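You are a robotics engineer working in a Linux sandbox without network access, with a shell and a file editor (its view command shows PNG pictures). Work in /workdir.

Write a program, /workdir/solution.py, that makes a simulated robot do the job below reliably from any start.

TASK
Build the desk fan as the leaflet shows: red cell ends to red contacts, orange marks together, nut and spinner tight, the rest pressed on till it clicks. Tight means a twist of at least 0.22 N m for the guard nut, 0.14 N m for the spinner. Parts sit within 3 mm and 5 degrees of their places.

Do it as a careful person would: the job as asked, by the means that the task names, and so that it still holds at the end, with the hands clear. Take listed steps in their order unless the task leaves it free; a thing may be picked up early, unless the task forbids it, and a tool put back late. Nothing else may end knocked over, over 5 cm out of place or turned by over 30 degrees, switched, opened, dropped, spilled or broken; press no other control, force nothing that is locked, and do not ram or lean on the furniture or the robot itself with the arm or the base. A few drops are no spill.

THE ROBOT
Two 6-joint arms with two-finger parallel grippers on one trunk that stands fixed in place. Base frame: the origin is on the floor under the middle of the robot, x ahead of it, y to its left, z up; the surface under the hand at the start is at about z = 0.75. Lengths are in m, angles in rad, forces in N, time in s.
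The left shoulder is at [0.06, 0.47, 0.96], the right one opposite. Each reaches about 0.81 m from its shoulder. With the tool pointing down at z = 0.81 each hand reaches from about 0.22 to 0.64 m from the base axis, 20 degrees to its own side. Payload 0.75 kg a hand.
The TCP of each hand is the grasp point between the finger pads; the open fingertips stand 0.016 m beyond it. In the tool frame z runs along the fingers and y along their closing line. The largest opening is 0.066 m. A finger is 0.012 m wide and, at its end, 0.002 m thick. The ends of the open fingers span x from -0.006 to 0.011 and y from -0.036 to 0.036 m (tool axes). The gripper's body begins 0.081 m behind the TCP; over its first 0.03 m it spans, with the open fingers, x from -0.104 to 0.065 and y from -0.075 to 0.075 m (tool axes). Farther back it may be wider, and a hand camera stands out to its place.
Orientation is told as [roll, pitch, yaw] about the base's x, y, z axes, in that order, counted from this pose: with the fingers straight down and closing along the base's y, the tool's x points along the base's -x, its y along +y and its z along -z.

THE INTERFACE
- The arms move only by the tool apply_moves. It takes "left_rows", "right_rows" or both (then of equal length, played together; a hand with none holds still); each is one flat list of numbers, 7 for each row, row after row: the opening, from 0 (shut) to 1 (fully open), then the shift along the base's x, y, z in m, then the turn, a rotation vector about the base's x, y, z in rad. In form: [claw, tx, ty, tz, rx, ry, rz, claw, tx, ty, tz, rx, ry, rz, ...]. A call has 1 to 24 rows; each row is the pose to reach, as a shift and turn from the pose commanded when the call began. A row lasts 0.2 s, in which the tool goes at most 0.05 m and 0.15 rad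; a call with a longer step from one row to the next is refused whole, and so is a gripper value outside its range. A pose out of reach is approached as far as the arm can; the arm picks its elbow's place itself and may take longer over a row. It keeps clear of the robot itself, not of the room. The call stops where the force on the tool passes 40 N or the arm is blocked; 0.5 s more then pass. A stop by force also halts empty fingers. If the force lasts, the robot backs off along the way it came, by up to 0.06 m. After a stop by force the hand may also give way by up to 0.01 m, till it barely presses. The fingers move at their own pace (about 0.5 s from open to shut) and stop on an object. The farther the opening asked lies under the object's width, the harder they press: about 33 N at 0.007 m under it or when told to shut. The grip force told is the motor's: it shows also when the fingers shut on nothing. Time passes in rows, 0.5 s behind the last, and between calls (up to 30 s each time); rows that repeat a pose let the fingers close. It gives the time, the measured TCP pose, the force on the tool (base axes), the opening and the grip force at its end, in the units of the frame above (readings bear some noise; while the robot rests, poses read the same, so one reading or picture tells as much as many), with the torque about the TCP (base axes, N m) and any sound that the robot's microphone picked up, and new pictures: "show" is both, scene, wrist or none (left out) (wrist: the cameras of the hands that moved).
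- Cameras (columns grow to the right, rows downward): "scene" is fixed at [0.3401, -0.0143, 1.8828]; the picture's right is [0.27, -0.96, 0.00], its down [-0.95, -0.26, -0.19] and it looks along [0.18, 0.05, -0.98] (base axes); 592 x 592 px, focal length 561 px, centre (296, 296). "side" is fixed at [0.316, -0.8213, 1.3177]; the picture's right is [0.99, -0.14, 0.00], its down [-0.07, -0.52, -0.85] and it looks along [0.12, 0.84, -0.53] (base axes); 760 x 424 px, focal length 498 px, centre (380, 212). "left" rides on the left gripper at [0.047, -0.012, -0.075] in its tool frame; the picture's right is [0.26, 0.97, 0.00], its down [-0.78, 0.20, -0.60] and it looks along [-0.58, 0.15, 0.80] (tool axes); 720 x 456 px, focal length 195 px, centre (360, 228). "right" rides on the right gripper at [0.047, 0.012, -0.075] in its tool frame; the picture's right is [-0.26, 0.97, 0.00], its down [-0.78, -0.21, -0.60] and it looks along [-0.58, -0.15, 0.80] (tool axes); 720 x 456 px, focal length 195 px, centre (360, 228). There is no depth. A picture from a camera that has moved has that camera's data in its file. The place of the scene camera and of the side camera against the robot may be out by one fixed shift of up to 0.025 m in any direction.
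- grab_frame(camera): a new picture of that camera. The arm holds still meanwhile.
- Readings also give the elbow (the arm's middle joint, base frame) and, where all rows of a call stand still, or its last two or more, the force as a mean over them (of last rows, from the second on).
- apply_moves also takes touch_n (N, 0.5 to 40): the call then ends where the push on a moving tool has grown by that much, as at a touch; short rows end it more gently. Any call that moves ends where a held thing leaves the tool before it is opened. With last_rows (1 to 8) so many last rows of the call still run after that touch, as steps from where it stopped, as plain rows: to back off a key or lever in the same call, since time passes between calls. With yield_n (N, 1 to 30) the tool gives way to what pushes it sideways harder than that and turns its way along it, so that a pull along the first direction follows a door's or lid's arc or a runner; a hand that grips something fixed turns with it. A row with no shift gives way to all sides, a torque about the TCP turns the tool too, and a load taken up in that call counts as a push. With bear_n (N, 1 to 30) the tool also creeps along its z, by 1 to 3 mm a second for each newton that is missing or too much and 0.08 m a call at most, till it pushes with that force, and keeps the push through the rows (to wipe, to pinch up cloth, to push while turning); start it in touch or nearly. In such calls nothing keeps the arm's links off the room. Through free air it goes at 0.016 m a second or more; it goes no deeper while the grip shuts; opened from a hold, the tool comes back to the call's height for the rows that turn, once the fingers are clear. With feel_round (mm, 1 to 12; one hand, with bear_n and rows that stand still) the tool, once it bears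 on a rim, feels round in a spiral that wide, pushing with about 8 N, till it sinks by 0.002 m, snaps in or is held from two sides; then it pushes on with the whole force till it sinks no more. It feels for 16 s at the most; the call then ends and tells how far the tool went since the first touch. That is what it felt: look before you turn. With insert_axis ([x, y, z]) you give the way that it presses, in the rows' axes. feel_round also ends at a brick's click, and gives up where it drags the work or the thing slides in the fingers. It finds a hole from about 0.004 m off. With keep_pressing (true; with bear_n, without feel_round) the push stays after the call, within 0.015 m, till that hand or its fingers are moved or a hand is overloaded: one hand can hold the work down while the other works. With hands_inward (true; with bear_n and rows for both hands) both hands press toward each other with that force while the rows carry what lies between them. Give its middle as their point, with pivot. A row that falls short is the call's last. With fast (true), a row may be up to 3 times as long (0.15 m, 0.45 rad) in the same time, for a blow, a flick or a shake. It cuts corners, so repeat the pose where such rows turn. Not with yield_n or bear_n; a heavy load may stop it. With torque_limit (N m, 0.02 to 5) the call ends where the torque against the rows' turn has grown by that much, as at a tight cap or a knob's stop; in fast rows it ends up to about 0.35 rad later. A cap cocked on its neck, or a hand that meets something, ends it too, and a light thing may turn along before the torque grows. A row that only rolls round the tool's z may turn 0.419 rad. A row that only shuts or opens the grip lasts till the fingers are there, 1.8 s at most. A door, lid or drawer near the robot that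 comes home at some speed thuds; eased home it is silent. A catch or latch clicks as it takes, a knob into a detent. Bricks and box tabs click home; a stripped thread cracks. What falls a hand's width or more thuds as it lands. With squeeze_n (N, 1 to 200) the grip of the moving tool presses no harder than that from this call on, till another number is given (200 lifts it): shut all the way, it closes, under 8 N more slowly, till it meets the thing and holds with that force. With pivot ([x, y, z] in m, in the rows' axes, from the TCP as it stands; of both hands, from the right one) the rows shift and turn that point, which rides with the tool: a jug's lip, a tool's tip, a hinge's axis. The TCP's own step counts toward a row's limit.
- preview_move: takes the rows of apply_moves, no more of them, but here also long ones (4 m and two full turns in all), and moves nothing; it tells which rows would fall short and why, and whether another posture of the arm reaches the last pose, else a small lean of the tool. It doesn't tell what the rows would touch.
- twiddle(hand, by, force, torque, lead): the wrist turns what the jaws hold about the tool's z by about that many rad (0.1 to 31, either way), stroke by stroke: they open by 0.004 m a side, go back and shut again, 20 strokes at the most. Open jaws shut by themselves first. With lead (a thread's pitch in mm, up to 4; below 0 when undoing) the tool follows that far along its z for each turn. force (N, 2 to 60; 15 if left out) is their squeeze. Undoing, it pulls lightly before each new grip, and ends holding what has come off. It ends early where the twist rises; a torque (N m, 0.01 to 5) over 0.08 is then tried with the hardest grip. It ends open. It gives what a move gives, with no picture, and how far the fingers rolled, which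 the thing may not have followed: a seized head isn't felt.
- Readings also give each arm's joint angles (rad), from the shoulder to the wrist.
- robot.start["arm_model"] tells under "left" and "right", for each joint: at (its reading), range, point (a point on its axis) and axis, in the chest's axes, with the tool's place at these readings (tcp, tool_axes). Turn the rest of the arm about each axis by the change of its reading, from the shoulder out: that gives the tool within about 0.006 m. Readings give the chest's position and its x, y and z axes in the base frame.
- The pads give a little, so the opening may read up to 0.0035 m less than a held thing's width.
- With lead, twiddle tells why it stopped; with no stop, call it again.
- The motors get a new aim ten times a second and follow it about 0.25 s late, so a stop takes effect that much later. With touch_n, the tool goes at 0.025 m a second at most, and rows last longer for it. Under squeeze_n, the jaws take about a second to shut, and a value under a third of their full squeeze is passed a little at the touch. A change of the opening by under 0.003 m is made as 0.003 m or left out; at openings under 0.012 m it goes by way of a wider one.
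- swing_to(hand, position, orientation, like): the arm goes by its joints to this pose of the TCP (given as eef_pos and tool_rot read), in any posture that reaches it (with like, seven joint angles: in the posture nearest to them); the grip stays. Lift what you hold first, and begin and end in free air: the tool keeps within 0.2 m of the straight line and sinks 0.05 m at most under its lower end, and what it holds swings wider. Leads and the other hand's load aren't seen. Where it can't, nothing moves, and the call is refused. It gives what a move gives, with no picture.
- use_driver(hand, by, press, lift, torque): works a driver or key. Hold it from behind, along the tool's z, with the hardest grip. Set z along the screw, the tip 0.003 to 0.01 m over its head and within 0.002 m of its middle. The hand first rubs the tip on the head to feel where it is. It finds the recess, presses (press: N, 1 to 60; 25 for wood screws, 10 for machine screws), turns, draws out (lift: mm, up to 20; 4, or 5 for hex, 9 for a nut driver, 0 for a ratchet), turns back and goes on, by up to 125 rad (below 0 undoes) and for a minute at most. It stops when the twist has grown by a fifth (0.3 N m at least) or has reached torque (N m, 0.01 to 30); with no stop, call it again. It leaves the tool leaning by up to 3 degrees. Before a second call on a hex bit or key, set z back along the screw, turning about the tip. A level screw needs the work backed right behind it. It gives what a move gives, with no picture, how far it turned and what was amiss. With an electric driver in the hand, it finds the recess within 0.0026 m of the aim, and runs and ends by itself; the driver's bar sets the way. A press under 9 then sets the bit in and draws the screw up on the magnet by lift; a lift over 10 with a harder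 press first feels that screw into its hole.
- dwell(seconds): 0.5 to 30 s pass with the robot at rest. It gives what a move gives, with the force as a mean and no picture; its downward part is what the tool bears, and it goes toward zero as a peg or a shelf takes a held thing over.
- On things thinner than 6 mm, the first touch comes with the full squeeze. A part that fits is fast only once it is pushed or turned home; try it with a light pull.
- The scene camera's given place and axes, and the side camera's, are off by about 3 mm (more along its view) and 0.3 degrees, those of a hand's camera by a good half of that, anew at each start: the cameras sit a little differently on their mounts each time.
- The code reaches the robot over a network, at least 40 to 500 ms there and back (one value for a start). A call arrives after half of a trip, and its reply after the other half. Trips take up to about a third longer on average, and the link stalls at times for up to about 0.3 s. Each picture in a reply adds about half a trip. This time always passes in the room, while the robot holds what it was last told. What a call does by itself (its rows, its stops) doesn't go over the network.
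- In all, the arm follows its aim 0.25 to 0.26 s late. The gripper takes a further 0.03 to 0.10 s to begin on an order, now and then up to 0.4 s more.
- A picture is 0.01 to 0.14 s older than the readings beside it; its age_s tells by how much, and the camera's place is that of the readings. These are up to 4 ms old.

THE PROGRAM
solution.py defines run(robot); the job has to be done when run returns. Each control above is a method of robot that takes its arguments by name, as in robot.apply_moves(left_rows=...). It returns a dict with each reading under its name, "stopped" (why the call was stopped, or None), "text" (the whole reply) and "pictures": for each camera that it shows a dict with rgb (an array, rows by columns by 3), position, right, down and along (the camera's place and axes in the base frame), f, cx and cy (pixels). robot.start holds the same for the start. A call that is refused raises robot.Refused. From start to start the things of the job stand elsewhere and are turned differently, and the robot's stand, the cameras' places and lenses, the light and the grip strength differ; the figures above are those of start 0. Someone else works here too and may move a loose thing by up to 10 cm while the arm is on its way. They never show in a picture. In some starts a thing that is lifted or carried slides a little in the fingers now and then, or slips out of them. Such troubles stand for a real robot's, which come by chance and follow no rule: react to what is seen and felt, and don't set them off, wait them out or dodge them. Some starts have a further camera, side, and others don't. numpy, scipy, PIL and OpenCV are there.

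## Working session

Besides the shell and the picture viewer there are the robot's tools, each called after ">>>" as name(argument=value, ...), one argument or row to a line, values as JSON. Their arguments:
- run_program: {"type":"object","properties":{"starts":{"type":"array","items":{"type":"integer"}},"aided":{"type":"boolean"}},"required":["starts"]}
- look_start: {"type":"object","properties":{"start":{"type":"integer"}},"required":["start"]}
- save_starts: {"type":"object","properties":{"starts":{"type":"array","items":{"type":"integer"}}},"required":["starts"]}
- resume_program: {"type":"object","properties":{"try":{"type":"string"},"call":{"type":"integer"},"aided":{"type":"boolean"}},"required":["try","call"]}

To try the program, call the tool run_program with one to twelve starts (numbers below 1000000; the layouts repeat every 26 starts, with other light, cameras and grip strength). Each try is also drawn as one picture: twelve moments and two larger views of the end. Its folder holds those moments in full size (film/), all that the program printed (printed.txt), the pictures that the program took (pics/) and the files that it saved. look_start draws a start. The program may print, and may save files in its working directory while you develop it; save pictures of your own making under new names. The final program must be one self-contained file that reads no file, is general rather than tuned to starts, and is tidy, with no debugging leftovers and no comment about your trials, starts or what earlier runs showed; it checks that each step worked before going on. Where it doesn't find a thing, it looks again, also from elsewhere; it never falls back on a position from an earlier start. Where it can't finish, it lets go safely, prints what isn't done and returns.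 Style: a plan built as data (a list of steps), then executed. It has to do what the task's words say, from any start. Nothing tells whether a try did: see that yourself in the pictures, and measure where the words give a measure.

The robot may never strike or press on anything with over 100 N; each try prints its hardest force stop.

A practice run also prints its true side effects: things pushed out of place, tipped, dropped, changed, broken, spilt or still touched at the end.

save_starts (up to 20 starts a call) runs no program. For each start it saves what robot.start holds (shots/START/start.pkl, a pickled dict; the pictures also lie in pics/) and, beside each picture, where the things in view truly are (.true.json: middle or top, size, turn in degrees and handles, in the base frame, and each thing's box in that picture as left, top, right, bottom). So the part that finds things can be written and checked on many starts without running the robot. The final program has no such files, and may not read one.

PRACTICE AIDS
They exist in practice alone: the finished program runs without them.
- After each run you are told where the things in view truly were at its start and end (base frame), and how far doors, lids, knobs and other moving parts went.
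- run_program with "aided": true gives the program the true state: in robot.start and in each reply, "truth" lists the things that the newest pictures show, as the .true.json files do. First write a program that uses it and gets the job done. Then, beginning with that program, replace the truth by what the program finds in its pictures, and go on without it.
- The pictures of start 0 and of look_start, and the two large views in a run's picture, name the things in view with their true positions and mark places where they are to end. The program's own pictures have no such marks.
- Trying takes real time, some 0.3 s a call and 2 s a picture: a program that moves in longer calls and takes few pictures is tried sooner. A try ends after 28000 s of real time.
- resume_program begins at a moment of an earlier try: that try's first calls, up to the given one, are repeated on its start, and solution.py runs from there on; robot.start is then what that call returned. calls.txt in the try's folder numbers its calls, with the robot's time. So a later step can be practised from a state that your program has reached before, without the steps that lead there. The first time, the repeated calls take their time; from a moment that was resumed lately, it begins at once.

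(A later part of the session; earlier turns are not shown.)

>>> run_program(
  starts=[156,158,162,163,164,165,166,168,169,170,173,174],
  aided=true,
)

```text
start 156: the program ran to its end; ended at 1076 s after 645 calls; force stops 0; side effects: none; picture: runs/045_start156/film.png
truly, at the start (base frame, m): desk fan base middle [0.564, 0.05, 0.763], turned -90.0 degrees; deep guard middle [0.651, 0.242, 0.772], turned -178.0 degrees; propeller middle [0.572, -0.34, 0.761], turned 130.0 degrees; battery cell middle [0.441, 0.104, 0.759], turned 8.0 degrees; battery cell middle [0.462, 0.491, 0.759], turned 132.0 degrees; base lid middle [0.722, 0.431, 0.763], turned -112.0 degrees; speed wheel middle [0.421, 0.296, 0.759], turned 41.0 degrees; column middle [0.459, -0.015, 0.793], turned 161.0 degrees; motor pod middle [0.467, -0.091, 0.8], turned -134.0 degrees; guard nut middle [0.381, -0.283, 0.758], turned 36.0 degrees; spinner middle [0.399, -0.211, 0.758], turned -51.0 degrees; domed guard middle [0.678, -0.115, 0.771], turned -88.0 degrees; hub cap middle [0.298, 0.277, 0.759], turned -157.0 degrees; cell rest middle [0.513, 0.295, 0.754], turned -90.0 degrees; cell rest middle [0.513, 0.19, 0.754], turned -90.0 degrees
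truly, at the end (base frame, m): desk fan base middle [0.304, -0.029, 0.763], turned 129.0 degrees; deep guard middle [0.303, -0.03, 0.895], turned 131.0 degrees; propeller middle [0.304, -0.033, 0.907], turned -154.0 degrees; battery cell middle [0.273, -0.054, 0.764], turned 129.0 degrees; battery cell middle [0.333, -0.006, 0.764], turned 129.0 degrees; base lid middle [0.304, -0.029, 0.783], turned 129.0 degrees; speed wheel middle [0.274, 0.006, 0.79], turned -73.0 degrees; column middle [0.303, -0.03, 0.798], turned 126.0 degrees; motor pod middle [0.303, -0.03, 0.88], turned -156.0 degrees; guard nut middle [0.303, -0.03, 0.884], turned 9.0 degrees; spinner middle [0.303, -0.03, 0.928], turned -66.0 degrees; domed guard middle [0.303, -0.03, 0.933], turned -52.0 degrees; hub cap middle [0.303, -0.03, 0.956], turned -116.0 degrees
first cell: the first cell slipped in the left hand
propeller: the propeller slipped in the right hand
The fan is built.
calls 645 sim 1075.4 wall 1572 cpu 50

start 158: the program ran to its end; ended at 1124 s after 607 calls; force stops 1, the hardest at 40 N; side effects: none; picture: runs/045_start158/film.png
truly, at the start (base frame, m): desk fan base middle [0.493, -0.052, 0.763], turned -90.0 degrees; deep guard middle [0.605, 0.138, 0.772], turned -56.0 degrees; propeller middle [0.486, -0.469, 0.761], turned -160.0 degrees; battery cell middle [0.441, -0.182, 0.759], turned 135.0 degrees; battery cell middle [0.343, 0.151, 0.759], turned 78.0 degrees; base lid middle [0.668, 0.338, 0.763], turned -175.0 degrees; speed wheel middle [0.406, 0.392, 0.759], turned -95.0 degrees; column middle [0.488, -0.272, 0.793], turned 24.0 degrees; motor pod middle [0.33, -0.183, 0.8], turned 52.0 degrees; guard nut middle [0.318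, -0.305, 0.758], turned 127.0 degrees; spinner middle [0.369, -0.001, 0.758], turned 158.0 degrees; domed guard middle [0.612, -0.224, 0.771], turned -92.0 degrees; hub cap middle [0.409, 0.155, 0.759], turned -16.0 degrees; cell rest middle [0.463, 0.09, 0.754], turned -90.0 degrees; cell rest middle [0.463, 0.195, 0.754], turned -90.0 degrees
truly, at the end (base frame, m): desk fan base middle [0.307, -0.03, 0.763], turned 42.0 degrees; deep guard middle [0.306, -0.029, 0.895], turned -46.0 degrees; propeller middle [0.308, -0.029, 0.907], turned -98.0 degrees; battery cell middle [0.332, -0.057, 0.764], turned 42.0 degrees; battery cell middle [0.281, 0.0, 0.764], turned 42.0 degrees; base lid middle [0.307, -0.029, 0.783], turned 43.0 degrees; speed wheel middle [0.34, 0.003, 0.79], turned -171.0 degrees; column middle [0.306, -0.029, 0.798], turned 53.0 degrees; motor pod middle [0.306, -0.029, 0.88], turned 57.0 degrees; guard nut middle [0.306, -0.029, 0.884], turned 120.0 degrees; spinner middle [0.306, -0.029, 0.928], turned 162.0 degrees; domed guard middle [0.306, -0.029, 0.933], turned -55.0 degrees; hub cap middle [0.306, -0.029, 0.956], turned -29.0 degrees
The fan is built.
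calls 607 sim 1124.2 wall 1606 cpu 35

start 162: the program ran to its end; ended at 1202 s after 686 calls; force stops 0; side effects: none; picture: runs/045_start162/film.png
truly, at the start (base frame, m): desk fan base middle [0.514, 0.001, 0.763], turned -90.0 degrees; deep guard middle [0.596, 0.182, 0.772], turned -92.0 degrees; propeller middle [0.569, -0.376, 0.761], turned 41.0 degrees; battery cell middle [0.532, 0.308, 0.759], turned -151.0 degrees; battery cell middle [0.287, 0.096, 0.759], turned -7.0 degrees; base lid middle [0.604, 0.452, 0.763], turned -58.0 degrees; speed wheel middle [0.359, 0.179, 0.759], turned 170.0 degrees; column middle [0.339, -0.261, 0.793], turned -77.0 degrees; motor pod middle [0.459, -0.21, 0.8], turned -89.0 degrees; guard nut middle [0.335, -0.061, 0.758], turned 120.0 degrees; spinner middle [0.396, -0.237, 0.758], turned 161.0 degrees; domed guard middle [0.593, -0.165, 0.771], turned -90.0 degrees; hub cap middle [0.338, 0.316, 0.759], turned 82.0 degrees; cell rest middle [0.463, 0.14, 0.754], turned -90.0 degrees; cell rest middle [0.463, 0.245, 0.754], turned -90.0 degrees
truly, at the end (base frame, m): desk fan base middle [0.304, -0.014, 0.763], turned 113.0 degrees; deep guard middle [0.303, -0.014, 0.895], turned 143.0 degrees; propeller middle [0.302, -0.012, 0.907], turned 50.0 degrees; battery cell middle [0.338, 0.001, 0.764], turned 112.0 degrees; battery cell middle [0.268, -0.029, 0.764], turned 113.0 degrees; base lid middle [0.304, -0.014, 0.783], turned 113.0 degrees; speed wheel middle [0.285, 0.028, 0.79], turned 51.0 degrees; column middle [0.303, -0.014, 0.798], turned -138.0 degrees; motor pod middle [0.303, -0.014, 0.88], turned -144.0 degrees; guard nut middle [0.303, -0.014, 0.884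], turned 28.0 degrees; spinner middle [0.303, -0.014, 0.928], turned 123.0 degrees; domed guard middle [0.303, -0.014, 0.933], turned -51.0 degrees; hub cap middle [0.303, -0.014, 0.956], turned 15.0 degrees
domed guard: the domed guard slipped in the right hand
The fan is built.
calls 686 sim 1201.9 wall 1755 cpu 38

start 163: the program ran to its end; ended at 1377 s after 734 calls; force stops 0; side effects: none; picture: runs/045_start163/film.png
truly, at the start (base frame, m): desk fan base middle [0.514, 0.0, 0.763], turned -90.0 degrees; deep guard middle [0.574, 0.176, 0.772], turned -92.0 degrees; propeller middle [0.553, -0.365, 0.761], turned -169.0 degrees; battery cell middle [0.334, 0.141, 0.762], turned -45.0 degrees; battery cell middle [0.308, 0.342, 0.759], turned -71.0 degrees; base lid middle [0.722, 0.37, 0.763], turned -22.0 degrees; speed wheel middle [0.477, 0.284, 0.759], turned -92.0 degrees; column middle [0.474, -0.244, 0.793], turned 119.0 degrees; motor pod middle [0.351, -0.095, 0.8], turned -129.0 degrees; guard nut middle [0.499, -0.509, 0.758], turned 138.0 degrees; spinner middle [0.471, -0.109, 0.758], turned -13.0 degrees; domed guard middle [0.643, -0.18, 0.771], turned -89.0 degrees; hub cap middle [0.337, 0.487, 0.759], turned -35.0 degrees; cell rest middle [0.363, 0.15, 0.754], turned -98.0 degrees; cell rest middle [0.463, 0.14, 0.754], turned -90.0 degrees
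truly, at the end (base frame, m): desk fan base middle [0.291, -0.016, 0.763], turned -61.0 degrees; deep guard middle [0.292, -0.015, 0.895], turned -106.0 degrees; propeller middle [0.294, -0.017, 0.907], turned -120.0 degrees; battery cell middle [0.259, -0.034, 0.764], turned -62.0 degrees; battery cell middle [0.325, 0.002, 0.764], turned -62.0 degrees; base lid middle [0.291, -0.016, 0.783], turned -61.0 degrees; speed wheel middle [0.314, -0.056, 0.79], turned -143.0 degrees; column middle [0.292, -0.016, 0.798], turned 141.0 degrees; motor pod middle [0.292, -0.016, 0.88], turned -116.0 degrees; guard nut middle [0.292, -0.016, 0.884], turned -173.0 degrees; spinner middle [0.292, -0.016, 0.928], turned 26.0 degrees; domed guard middle [0.292, -0.015, 0.933], turned -54.0 degrees; hub cap middle [0.292, -0.015, 0.956], turned -106.0 degrees; cell rest middle [0.363, 0.15, 0.754], turned -98.0 degrees
column: the column slipped in the right hand
guard nut: the guard nut slipped in the right hand
spinner: the spinner is not where it was
domed guard: the domed guard slipped in the right hand
hub cap: the hub cap does not go on
The fan is built.
calls 734 sim 1376.6 wall 1987 cpu 101

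start 164: the program ran to its end; ended at 1106 s after 747 calls; force stops 0; side effects: none; picture: runs/045_start164/film.png
truly, at the start (base frame, m): desk fan base middle [0.336, -0.195, 0.763], turned 89.0 degrees; deep guard middle [0.557, 0.118, 0.772], turned -92.0 degrees; propeller middle [0.575, -0.431, 0.761], turned -83.0 degrees; battery cell middle [0.325, 0.211, 0.759], turned -44.0 degrees; battery cell middle [0.445, -0.05, 0.759], turned 69.0 degrees; base lid middle [0.659, 0.304, 0.763], turned 11.0 degrees; speed wheel middle [0.406, 0.385, 0.759], turned -45.0 degrees; column middle [0.607, -0.007, 0.793], turned 146.0 degrees; motor pod middle [0.516, -0.084, 0.8], turned 74.0 degrees; guard nut middle [0.439, -0.352, 0.758], turned -52.0 degrees; spinner middle [0.337, -0.456, 0.758], turned -143.0 degrees; domed guard middle [0.523, -0.221, 0.771], turned -93.0 degrees; hub cap middle [0.295, -0.034, 0.759], turned -97.0 degrees; cell rest middle [0.413, 0.09, 0.754], turned -90.0 degrees; cell rest middle [0.413, 0.195, 0.754], turned -90.0 degrees
truly, at the end (base frame, m): desk fan base middle [0.315, -0.061, 0.763], turned -11.0 degrees; deep guard middle [0.316, -0.06, 0.895], turned -173.0 degrees; propeller middle [0.318, -0.059, 0.907], turned -58.0 degrees; battery cell middle [0.308, -0.097, 0.764], turned -12.0 degrees; battery cell middle [0.323, -0.023, 0.764], turned -11.0 degrees; base lid middle [0.315, -0.061, 0.783], turned -13.0 degrees; speed wheel middle [0.36, -0.071, 0.79], turned -122.0 degrees; column middle [0.316, -0.06, 0.798], turned -19.0 degrees; motor pod middle [0.316, -0.06, 0.88], turned 29.0 degrees; guard nut middle [0.316, -0.06, 0.884], turned -95.0 degrees; spinner middle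 [0.316, -0.06, 0.928], turned -117.0 degrees; domed guard middle [0.316, -0.06, 0.933], turned -68.0 degrees; hub cap middle [0.316, -0.06, 0.956], turned -112.0 degrees; cell rest middle [0.413, 0.195, 0.754], turned -90.0 degrees
base: the base sits badly in the fingers
lid: the fan is not where it was
deep guard: the deep guard is not where it was
deep guard: the deep guard sits badly in the fingers
The fan is built.
calls 747 sim 1105.9 wall 1710 cpu 44

start 165: the program ran to its end; ended at 1207 s after 803 calls; force stops 3, the hardest at 40 N; side effects: none; picture: runs/045_start165/film.png
truly, at the start (base frame, m): desk fan base middle [0.514, 0.0, 0.763], turned -90.0 degrees; deep guard middle [0.648, 0.176, 0.772], turned -88.0 degrees; propeller middle [0.572, -0.428, 0.761], turned 117.0 degrees; battery cell middle [0.321, 0.018, 0.759], turned 111.0 degrees; battery cell middle [0.366, 0.257, 0.759], turned -1.0 degrees; base lid middle [0.589, 0.387, 0.763], turned 7.0 degrees; speed wheel middle [0.52, 0.116, 0.759], turned 155.0 degrees; column middle [0.304, 0.172, 0.793], turned 81.0 degrees; motor pod middle [0.288, -0.112, 0.8], turned -124.0 degrees; guard nut middle [0.418, -0.311, 0.758], turned -28.0 degrees; spinner middle [0.488, -0.131, 0.758], turned 1.0 degrees; domed guard middle [0.604, -0.167, 0.771], turned -94.0 degrees; hub cap middle [0.56, 0.532, 0.759], turned 149.0 degrees; cell rest middle [0.463, 0.14, 0.754], turned -90.0 degrees; cell rest middle [0.463, 0.245, 0.754], turned -90.0 degrees
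truly, at the end (base frame, m): desk fan base middle [0.302, -0.022, 0.763], turned -90.0 degrees; deep guard middle [0.304, -0.022, 0.895], turned 151.0 degrees; propeller middle [0.303, -0.025, 0.907], turned 177.0 degrees; battery cell middle [0.265, -0.022, 0.764], turned -90.0 degrees; battery cell middle [0.341, -0.022, 0.764], turned -90.0 degrees; base lid middle [0.302, -0.022, 0.783], turned -90.0 degrees; speed wheel middle [0.266, -0.05, 0.789], turned 160.0 degrees; column middle [0.303, -0.022, 0.798], turned 43.0 degrees; motor pod middle [0.303, -0.022, 0.88], turned -130.0 degrees; guard nut middle [0.303, -0.022, 0.884], turned -19.0 degrees; spinner middle [0.303, -0.022, 0.928], turned 18.0 degrees; domed guard middle [0.304, -0.022, 0.933], turned -57.0 degrees; hub cap middle [0.304, -0.022, 0.957], turned 71.0 degrees
base: the base is not where it was
base: the base slipped in the right hand
speed wheel: the speed wheel does not go on
speed wheel: the speed wheel is not where it was
speed wheel: there is no way to get hold of the speed wheel
The fan is built.
calls 803 sim 1206.5 wall 1818 cpu 75

start 166: the program ran to its end; ended at 977 s after 631 calls; force stops 0; side effects: none; picture: runs/045_start166/film.png
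truly, at the start (base frame, m): desk fan base middle [0.559, -0.019, 0.763], turned -86.0 degrees; deep guard middle [0.587, 0.192, 0.772], turned 13.0 degrees; propeller middle [0.599, -0.442, 0.761], turned 174.0 degrees; battery cell middle [0.357, 0.136, 0.759], turned -38.0 degrees; battery cell middle [0.419, -0.108, 0.759], turned -77.0 degrees; base lid middle [0.709, 0.399, 0.763], turned 99.0 degrees; speed wheel middle [0.33, 0.228, 0.759], turned -125.0 degrees; column middle [0.484, -0.268, 0.793], turned 156.0 degrees; motor pod middle [0.379, -0.308, 0.8], turned 58.0 degrees; guard nut middle [0.469, -0.412, 0.758], turned 32.0 degrees; spinner middle [0.4, -0.197, 0.758], turned 46.0 degrees; domed guard middle [0.617, -0.23, 0.771], turned 178.0 degrees; hub cap middle [0.529, 0.372, 0.759], turned -88.0 degrees; cell rest middle [0.463, 0.245, 0.754], turned -90.0 degrees; cell rest middle [0.463, 0.14, 0.754], turned -90.0 degrees
truly, at the end (base frame, m): desk fan base middle [0.307, -0.028, 0.763], turned -47.0 degrees; deep guard middle [0.308, -0.028, 0.895], turned -55.0 degrees; propeller middle [0.309, -0.029, 0.907], turned -137.0 degrees; battery cell middle [0.335, -0.002, 0.764], turned -47.0 degrees; battery cell middle [0.28, -0.053, 0.764], turned -47.0 degrees; base lid middle [0.307, -0.028, 0.783], turned -47.0 degrees; speed wheel middle [0.339, -0.061, 0.79], turned -119.0 degrees; column middle [0.307, -0.027, 0.798], turned 179.0 degrees; motor pod middle [0.307, -0.027, 0.88], turned 77.0 degrees; guard nut middle [0.307, -0.027, 0.884], turned 44.0 degrees; spinner middle [0.307, -0.027, 0.928], turned 51.0 degrees; domed guard middle [0.308, -0.028, 0.933], turned -143.0 degrees; hub cap middle [0.308, -0.028, 0.956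], turned -133.0 degrees
lid: the lid slipped in the left hand
lid: the lid sits badly in the fingers
deep guard: the deep guard sits badly in the fingers
The fan is built.
calls 631 sim 976.8 wall 1507 cpu 37

start 168: the program ran to its end; ended at 1294 s after 830 calls; force stops 0; side effects: none; picture: runs/045_start168/film.png
truly, at the start (base frame, m): desk fan base middle [0.509, 0.013, 0.763], turned -89.0 degrees; deep guard middle [0.644, 0.206, 0.772], turned 76.0 degrees; propeller middle [0.679, -0.409, 0.761], turned 104.0 degrees; battery cell middle [0.397, -0.191, 0.759], turned -111.0 degrees; battery cell middle [0.432, 0.301, 0.762], turned -40.0 degrees; base lid middle [0.715, 0.404, 0.763], turned -90.0 degrees; speed wheel middle [0.373, 0.442, 0.759], turned 13.0 degrees; column middle [0.334, -0.036, 0.793], turned -26.0 degrees; motor pod middle [0.383, 0.118, 0.8], turned 81.0 degrees; guard nut middle [0.464, -0.189, 0.758], turned -106.0 degrees; spinner middle [0.471, -0.347, 0.758], turned -40.0 degrees; domed guard middle [0.611, -0.165, 0.771], turned -101.0 degrees; hub cap middle [0.309, 0.293, 0.759], turned -130.0 degrees; cell rest middle [0.445, 0.259, 0.754], turned -112.0 degrees; cell rest middle [0.463, 0.14, 0.754], turned -90.0 degrees
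truly, at the end (base frame, m): desk fan base middle [0.304, -0.063, 0.763], turned 172.0 degrees; deep guard middle [0.305, -0.064, 0.895], turned 41.0 degrees; propeller middle [0.302, -0.064, 0.907], turned 104.0 degrees; battery cell middle [0.299, -0.101, 0.764], turned 172.0 degrees; battery cell middle [0.31, -0.026, 0.764], turned 172.0 degrees; base lid middle [0.304, -0.063, 0.783], turned 172.0 degrees; speed wheel middle [0.259, -0.058, 0.79], turned -28.0 degrees; column middle [0.304, -0.064, 0.798], turned -70.0 degrees; motor pod middle [0.304, -0.064, 0.88], turned 10.0 degrees; guard nut middle [0.304, -0.064, 0.884], turned -142.0 degrees; spinner middle [0.304, -0.064, 0.928], turned -25.0 degrees; domed guard middle [0.305, -0.064, 0.933], turned -72.0 degrees; hub cap middle [0.305, -0.064, 0.956], turned -105.0 degrees
speed wheel: the speed wheel slipped in the left hand
speed wheel: the speed wheel does not go on
speed wheel: the speed wheel does not go on
speed wheel: the speed wheel does not go on
propeller: the propeller slipped in the right hand
The fan is built.
calls 830 sim 1294.2 wall 1957 cpu 69

start 169: the program ran to its end; ended at 987 s after 696 calls; force stops 0; side effects: none; picture: runs/045_start169/film.png
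truly, at the start (base frame, m): desk fan base middle [0.48, -0.049, 0.763], turned -91.0 degrees; deep guard middle [0.535, 0.17, 0.772], turned -89.0 degrees; propeller middle [0.713, -0.326, 0.761], turned -98.0 degrees; battery cell middle [0.287, 0.131, 0.759], turned 15.0 degrees; battery cell middle [0.288, 0.048, 0.759], turned -28.0 degrees; base lid middle [0.588, 0.397, 0.763], turned 131.0 degrees; speed wheel middle [0.352, 0.36, 0.759], turned 37.0 degrees; column middle [0.382, -0.21, 0.793], turned -60.0 degrees; motor pod middle [0.332, -0.035, 0.8], turned -18.0 degrees; guard nut middle [0.365, -0.362, 0.758], turned -45.0 degrees; spinner middle [0.547, -0.422, 0.758], turned -178.0 degrees; domed guard middle [0.524, -0.218, 0.771], turned -94.0 degrees; hub cap middle [0.333, 0.222, 0.759], turned -5.0 degrees; cell rest middle [0.413, 0.195, 0.754], turned -90.0 degrees; cell rest middle [0.413, 0.09, 0.754], turned -90.0 degrees
truly, at the end (base frame, m): desk fan base middle [0.301, -0.014, 0.763], turned -159.0 degrees; deep guard middle [0.301, -0.015, 0.895], turned 152.0 degrees; propeller middle [0.304, -0.015, 0.907], turned -75.0 degrees; battery cell middle [0.288, 0.021, 0.764], turned -159.0 degrees; battery cell middle [0.315, -0.05, 0.764], turned -159.0 degrees; base lid middle [0.301, -0.014, 0.783], turned -159.0 degrees; speed wheel middle [0.258, -0.031, 0.79], turned -58.0 degrees; column middle [0.301, -0.015, 0.798], turned -79.0 degrees; motor pod middle [0.301, -0.015, 0.88], turned -108.0 degrees; guard nut middle [0.301, -0.015, 0.884], turned -123.0 degrees; spinner middle [0.301, -0.015, 0.928], turned -164.0 degrees; domed guard middle [0.301, -0.015, 0.933], turned -52.0 degrees; hub cap middle [0.301, -0.015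, 0.956], turned -11.0 degrees; cell rest middle [0.413, 0.195, 0.754], turned -90.0 degrees
column: the column slipped in the right hand
The fan is built.
calls 696 sim 987.1 wall 1520 cpu 65

start 170: the program ran to its end; ended at 764 s after 358 calls; force stops 0; side effects: none; picture: runs/045_start170/film.png
truly, at the start (base frame, m): desk fan base middle [0.443, -0.045, 0.763], turned 180.0 degrees; deep guard middle [0.548, 0.12, 0.772], turned -88.0 degrees; propeller middle [0.526, -0.462, 0.761], turned -82.0 degrees; battery cell middle [0.317, 0.111, 0.759], turned -9.0 degrees; battery cell middle [0.426, 0.296, 0.759], turned 62.0 degrees; base lid middle [0.627, 0.338, 0.763], turned -6.0 degrees; speed wheel middle [0.392, 0.37, 0.759], turned -155.0 degrees; column middle [0.596, 0.003, 0.793], turned 101.0 degrees; motor pod middle [0.289, -0.071, 0.8], turned -27.0 degrees; guard nut middle [0.571, -0.101, 0.758], turned 57.0 degrees; spinner middle [0.374, -0.179, 0.758], turned -54.0 degrees; domed guard middle [0.546, -0.24, 0.771], turned -92.0 degrees; hub cap middle [0.488, 0.434, 0.759], turned -157.0 degrees; cell rest middle [0.413, 0.195, 0.754], turned -90.0 degrees; cell rest middle [0.413, 0.09, 0.754], turned -90.0 degrees
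truly, at the end (base frame, m): desk fan base middle [0.298, -0.033, 0.763], turned -80.0 degrees; deep guard middle [0.548, 0.12, 0.772], turned -88.0 degrees; propeller middle [0.526, -0.462, 0.761], turned -82.0 degrees; battery cell middle [0.262, -0.039, 0.764], turned -81.0 degrees; battery cell middle [0.211, 0.238, 0.759], turned 59.0 degrees; base lid middle [0.627, 0.338, 0.763], turned -6.0 degrees; speed wheel middle [0.392, 0.37, 0.759], turned -155.0 degrees; column middle [0.596, 0.003, 0.793], turned 101.0 degrees; motor pod middle [0.332, -0.282, 0.8], turned -50.0 degrees; guard nut middle [0.571, -0.101, 0.758], turned 57.0 degrees; spinner middle [0.374, -0.179, 0.758], turned -54.0 degrees; domed guard middle [0.546, -0.24, 0.771], turned -92.0 degrees; hub cap middle [0.488, 0.434, 0.759], turned -157.0 degrees; cell rest middle [0.413, 0.195, 0.754], turned -90.0 degrees
first cell: the first cell does not go on
second cell: the second cell slipped in the left hand
second cell: the second cell is not on its place
second cell: the second cell is not on its place
second cell: the second cell is not on its place
second cell: the second cell is not on its place
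second cell: the second cell is not on its place
second cell: the second cell is not on its place
second cell: the second cell is not on its place
Not done: second cell, lid, speed wheel, column, motor pod, deep guard, guard nut, propeller, spinner, domed guard, hub cap
calls 358 sim 764.2 wall 991 cpu 67

start 173: the program ran to its end; ended at 1073 s after 703 calls; force stops 1, the hardest at 40 N; side effects: none; picture: runs/045_start173/film.png
truly, at the start (base frame, m): desk fan base middle [0.527, 0.052, 0.763], turned -92.0 degrees; deep guard middle [0.6, 0.217, 0.772], turned -89.0 degrees; propeller middle [0.745, -0.349, 0.761], turned -139.0 degrees; battery cell middle [0.321, 0.246, 0.759], turned 179.0 degrees; battery cell middle [0.405, 0.154, 0.759], turned 87.0 degrees; base lid middle [0.587, 0.427, 0.763], turned 65.0 degrees; speed wheel middle [0.377, -0.033, 0.759], turned -78.0 degrees; column middle [0.451, -0.142, 0.793], turned -83.0 degrees; motor pod middle [0.391, -0.231, 0.8], turned -52.0 degrees; guard nut middle [0.423, -0.409, 0.758], turned 41.0 degrees; spinner middle [0.591, -0.397, 0.758], turned 42.0 degrees; domed guard middle [0.589, -0.142, 0.771], turned -101.0 degrees; hub cap middle [0.332, 0.416, 0.759], turned 11.0 degrees; cell rest middle [0.463, 0.19, 0.754], turned -90.0 degrees; cell rest middle [0.463, 0.295, 0.754], turned -90.0 degrees
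truly, at the end (base frame, m): desk fan base middle [0.305, -0.05, 0.763], turned 137.0 degrees; deep guard middle [0.304, -0.051, 0.895], turned -76.0 degrees; propeller middle [0.303, -0.053, 0.907], turned 167.0 degrees; battery cell middle [0.278, -0.079, 0.764], turned 137.0 degrees; battery cell middle [0.33, -0.023, 0.764], turned 136.0 degrees; base lid middle [0.304, -0.05, 0.783], turned 137.0 degrees; speed wheel middle [0.27, -0.02, 0.79], turned -14.0 degrees; column middle [0.304, -0.051, 0.798], turned -104.0 degrees; motor pod middle [0.304, -0.051, 0.88], turned -65.0 degrees; guard nut middle [0.304, -0.051, 0.884], turned 41.0 degrees; spinner middle [0.304, -0.051, 0.928], turned 33.0 degrees; domed guard middle [0.304, -0.051, 0.933], turned -76.0 degrees; hub cap middle [0.304, -0.051, 0.956], turned 30.0 degrees
second cell: the second cell slipped in the left hand
column: the column slipped in the right hand
column: the column lies askew
spinner: the spinner slipped in the right hand
The fan is built.
calls 703 sim 1072.8 wall 1582 cpu 85

start 174: the program ran to its end; ended at 1139 s after 714 calls; force stops 2, the hardest at 41 N; side effects: none; picture: runs/045_start174/film.png
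truly, at the start (base frame, m): desk fan base middle [0.528, -0.05, 0.763], turned -91.0 degrees; deep guard middle [0.639, 0.123, 0.772], turned -90.0 degrees; propeller middle [0.682, -0.38, 0.761], turned 2.0 degrees; battery cell middle [0.546, 0.297, 0.759], turned 100.0 degrees; battery cell middle [0.413, 0.066, 0.759], turned -13.0 degrees; base lid middle [0.698, 0.317, 0.763], turned -126.0 degrees; speed wheel middle [0.4, 0.137, 0.759], turned -54.0 degrees; column middle [0.495, -0.215, 0.793], turned -106.0 degrees; motor pod middle [0.517, -0.402, 0.8], turned 67.0 degrees; guard nut middle [0.351, -0.359, 0.758], turned -163.0 degrees; spinner middle [0.578, -0.488, 0.758], turned 22.0 degrees; domed guard middle [0.648, -0.215, 0.771], turned -90.0 degrees; hub cap middle [0.55, 0.39, 0.759], turned -103.0 degrees; cell rest middle [0.513, 0.195, 0.754], turned -90.0 degrees; cell rest middle [0.513, 0.09, 0.754], turned -90.0 degrees
truly, at the end (base frame, m): desk fan base middle [0.302, -0.021, 0.763], turned -168.0 degrees; deep guard middle [0.302, -0.023, 0.895], turned -140.0 degrees; propeller middle [0.3, -0.021, 0.907], turned 62.0 degrees; battery cell middle [0.31, -0.06, 0.764], turned -168.0 degrees; battery cell middle [0.294, 0.014, 0.764], turned -168.0 degrees; base lid middle [0.302, -0.021, 0.783], turned -168.0 degrees; speed wheel middle [0.257, -0.032, 0.79], turned -96.0 degrees; column middle [0.302, -0.023, 0.798], turned -88.0 degrees; motor pod middle [0.302, -0.023, 0.88], turned 112.0 degrees; guard nut middle [0.302, -0.023, 0.884], turned -159.0 degrees; spinner middle [0.302, -0.023, 0.928], turned 68.0 degrees; domed guard middle [0.484, -0.205, 0.771], turned 146.0 degrees; hub cap middle [0.298, -0.02, 0.945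], turned -154.0 degrees
domed guard: the domed guard slipped in the right hand
hub cap: the hub cap lies askew
hub cap: there is no way to get hold of the hub cap
hub cap: the hub cap lies askew
hub cap: there is no way to get hold of the hub cap
The fan is built.
calls 714 sim 1139.3 wall 1662 cpu 92
```

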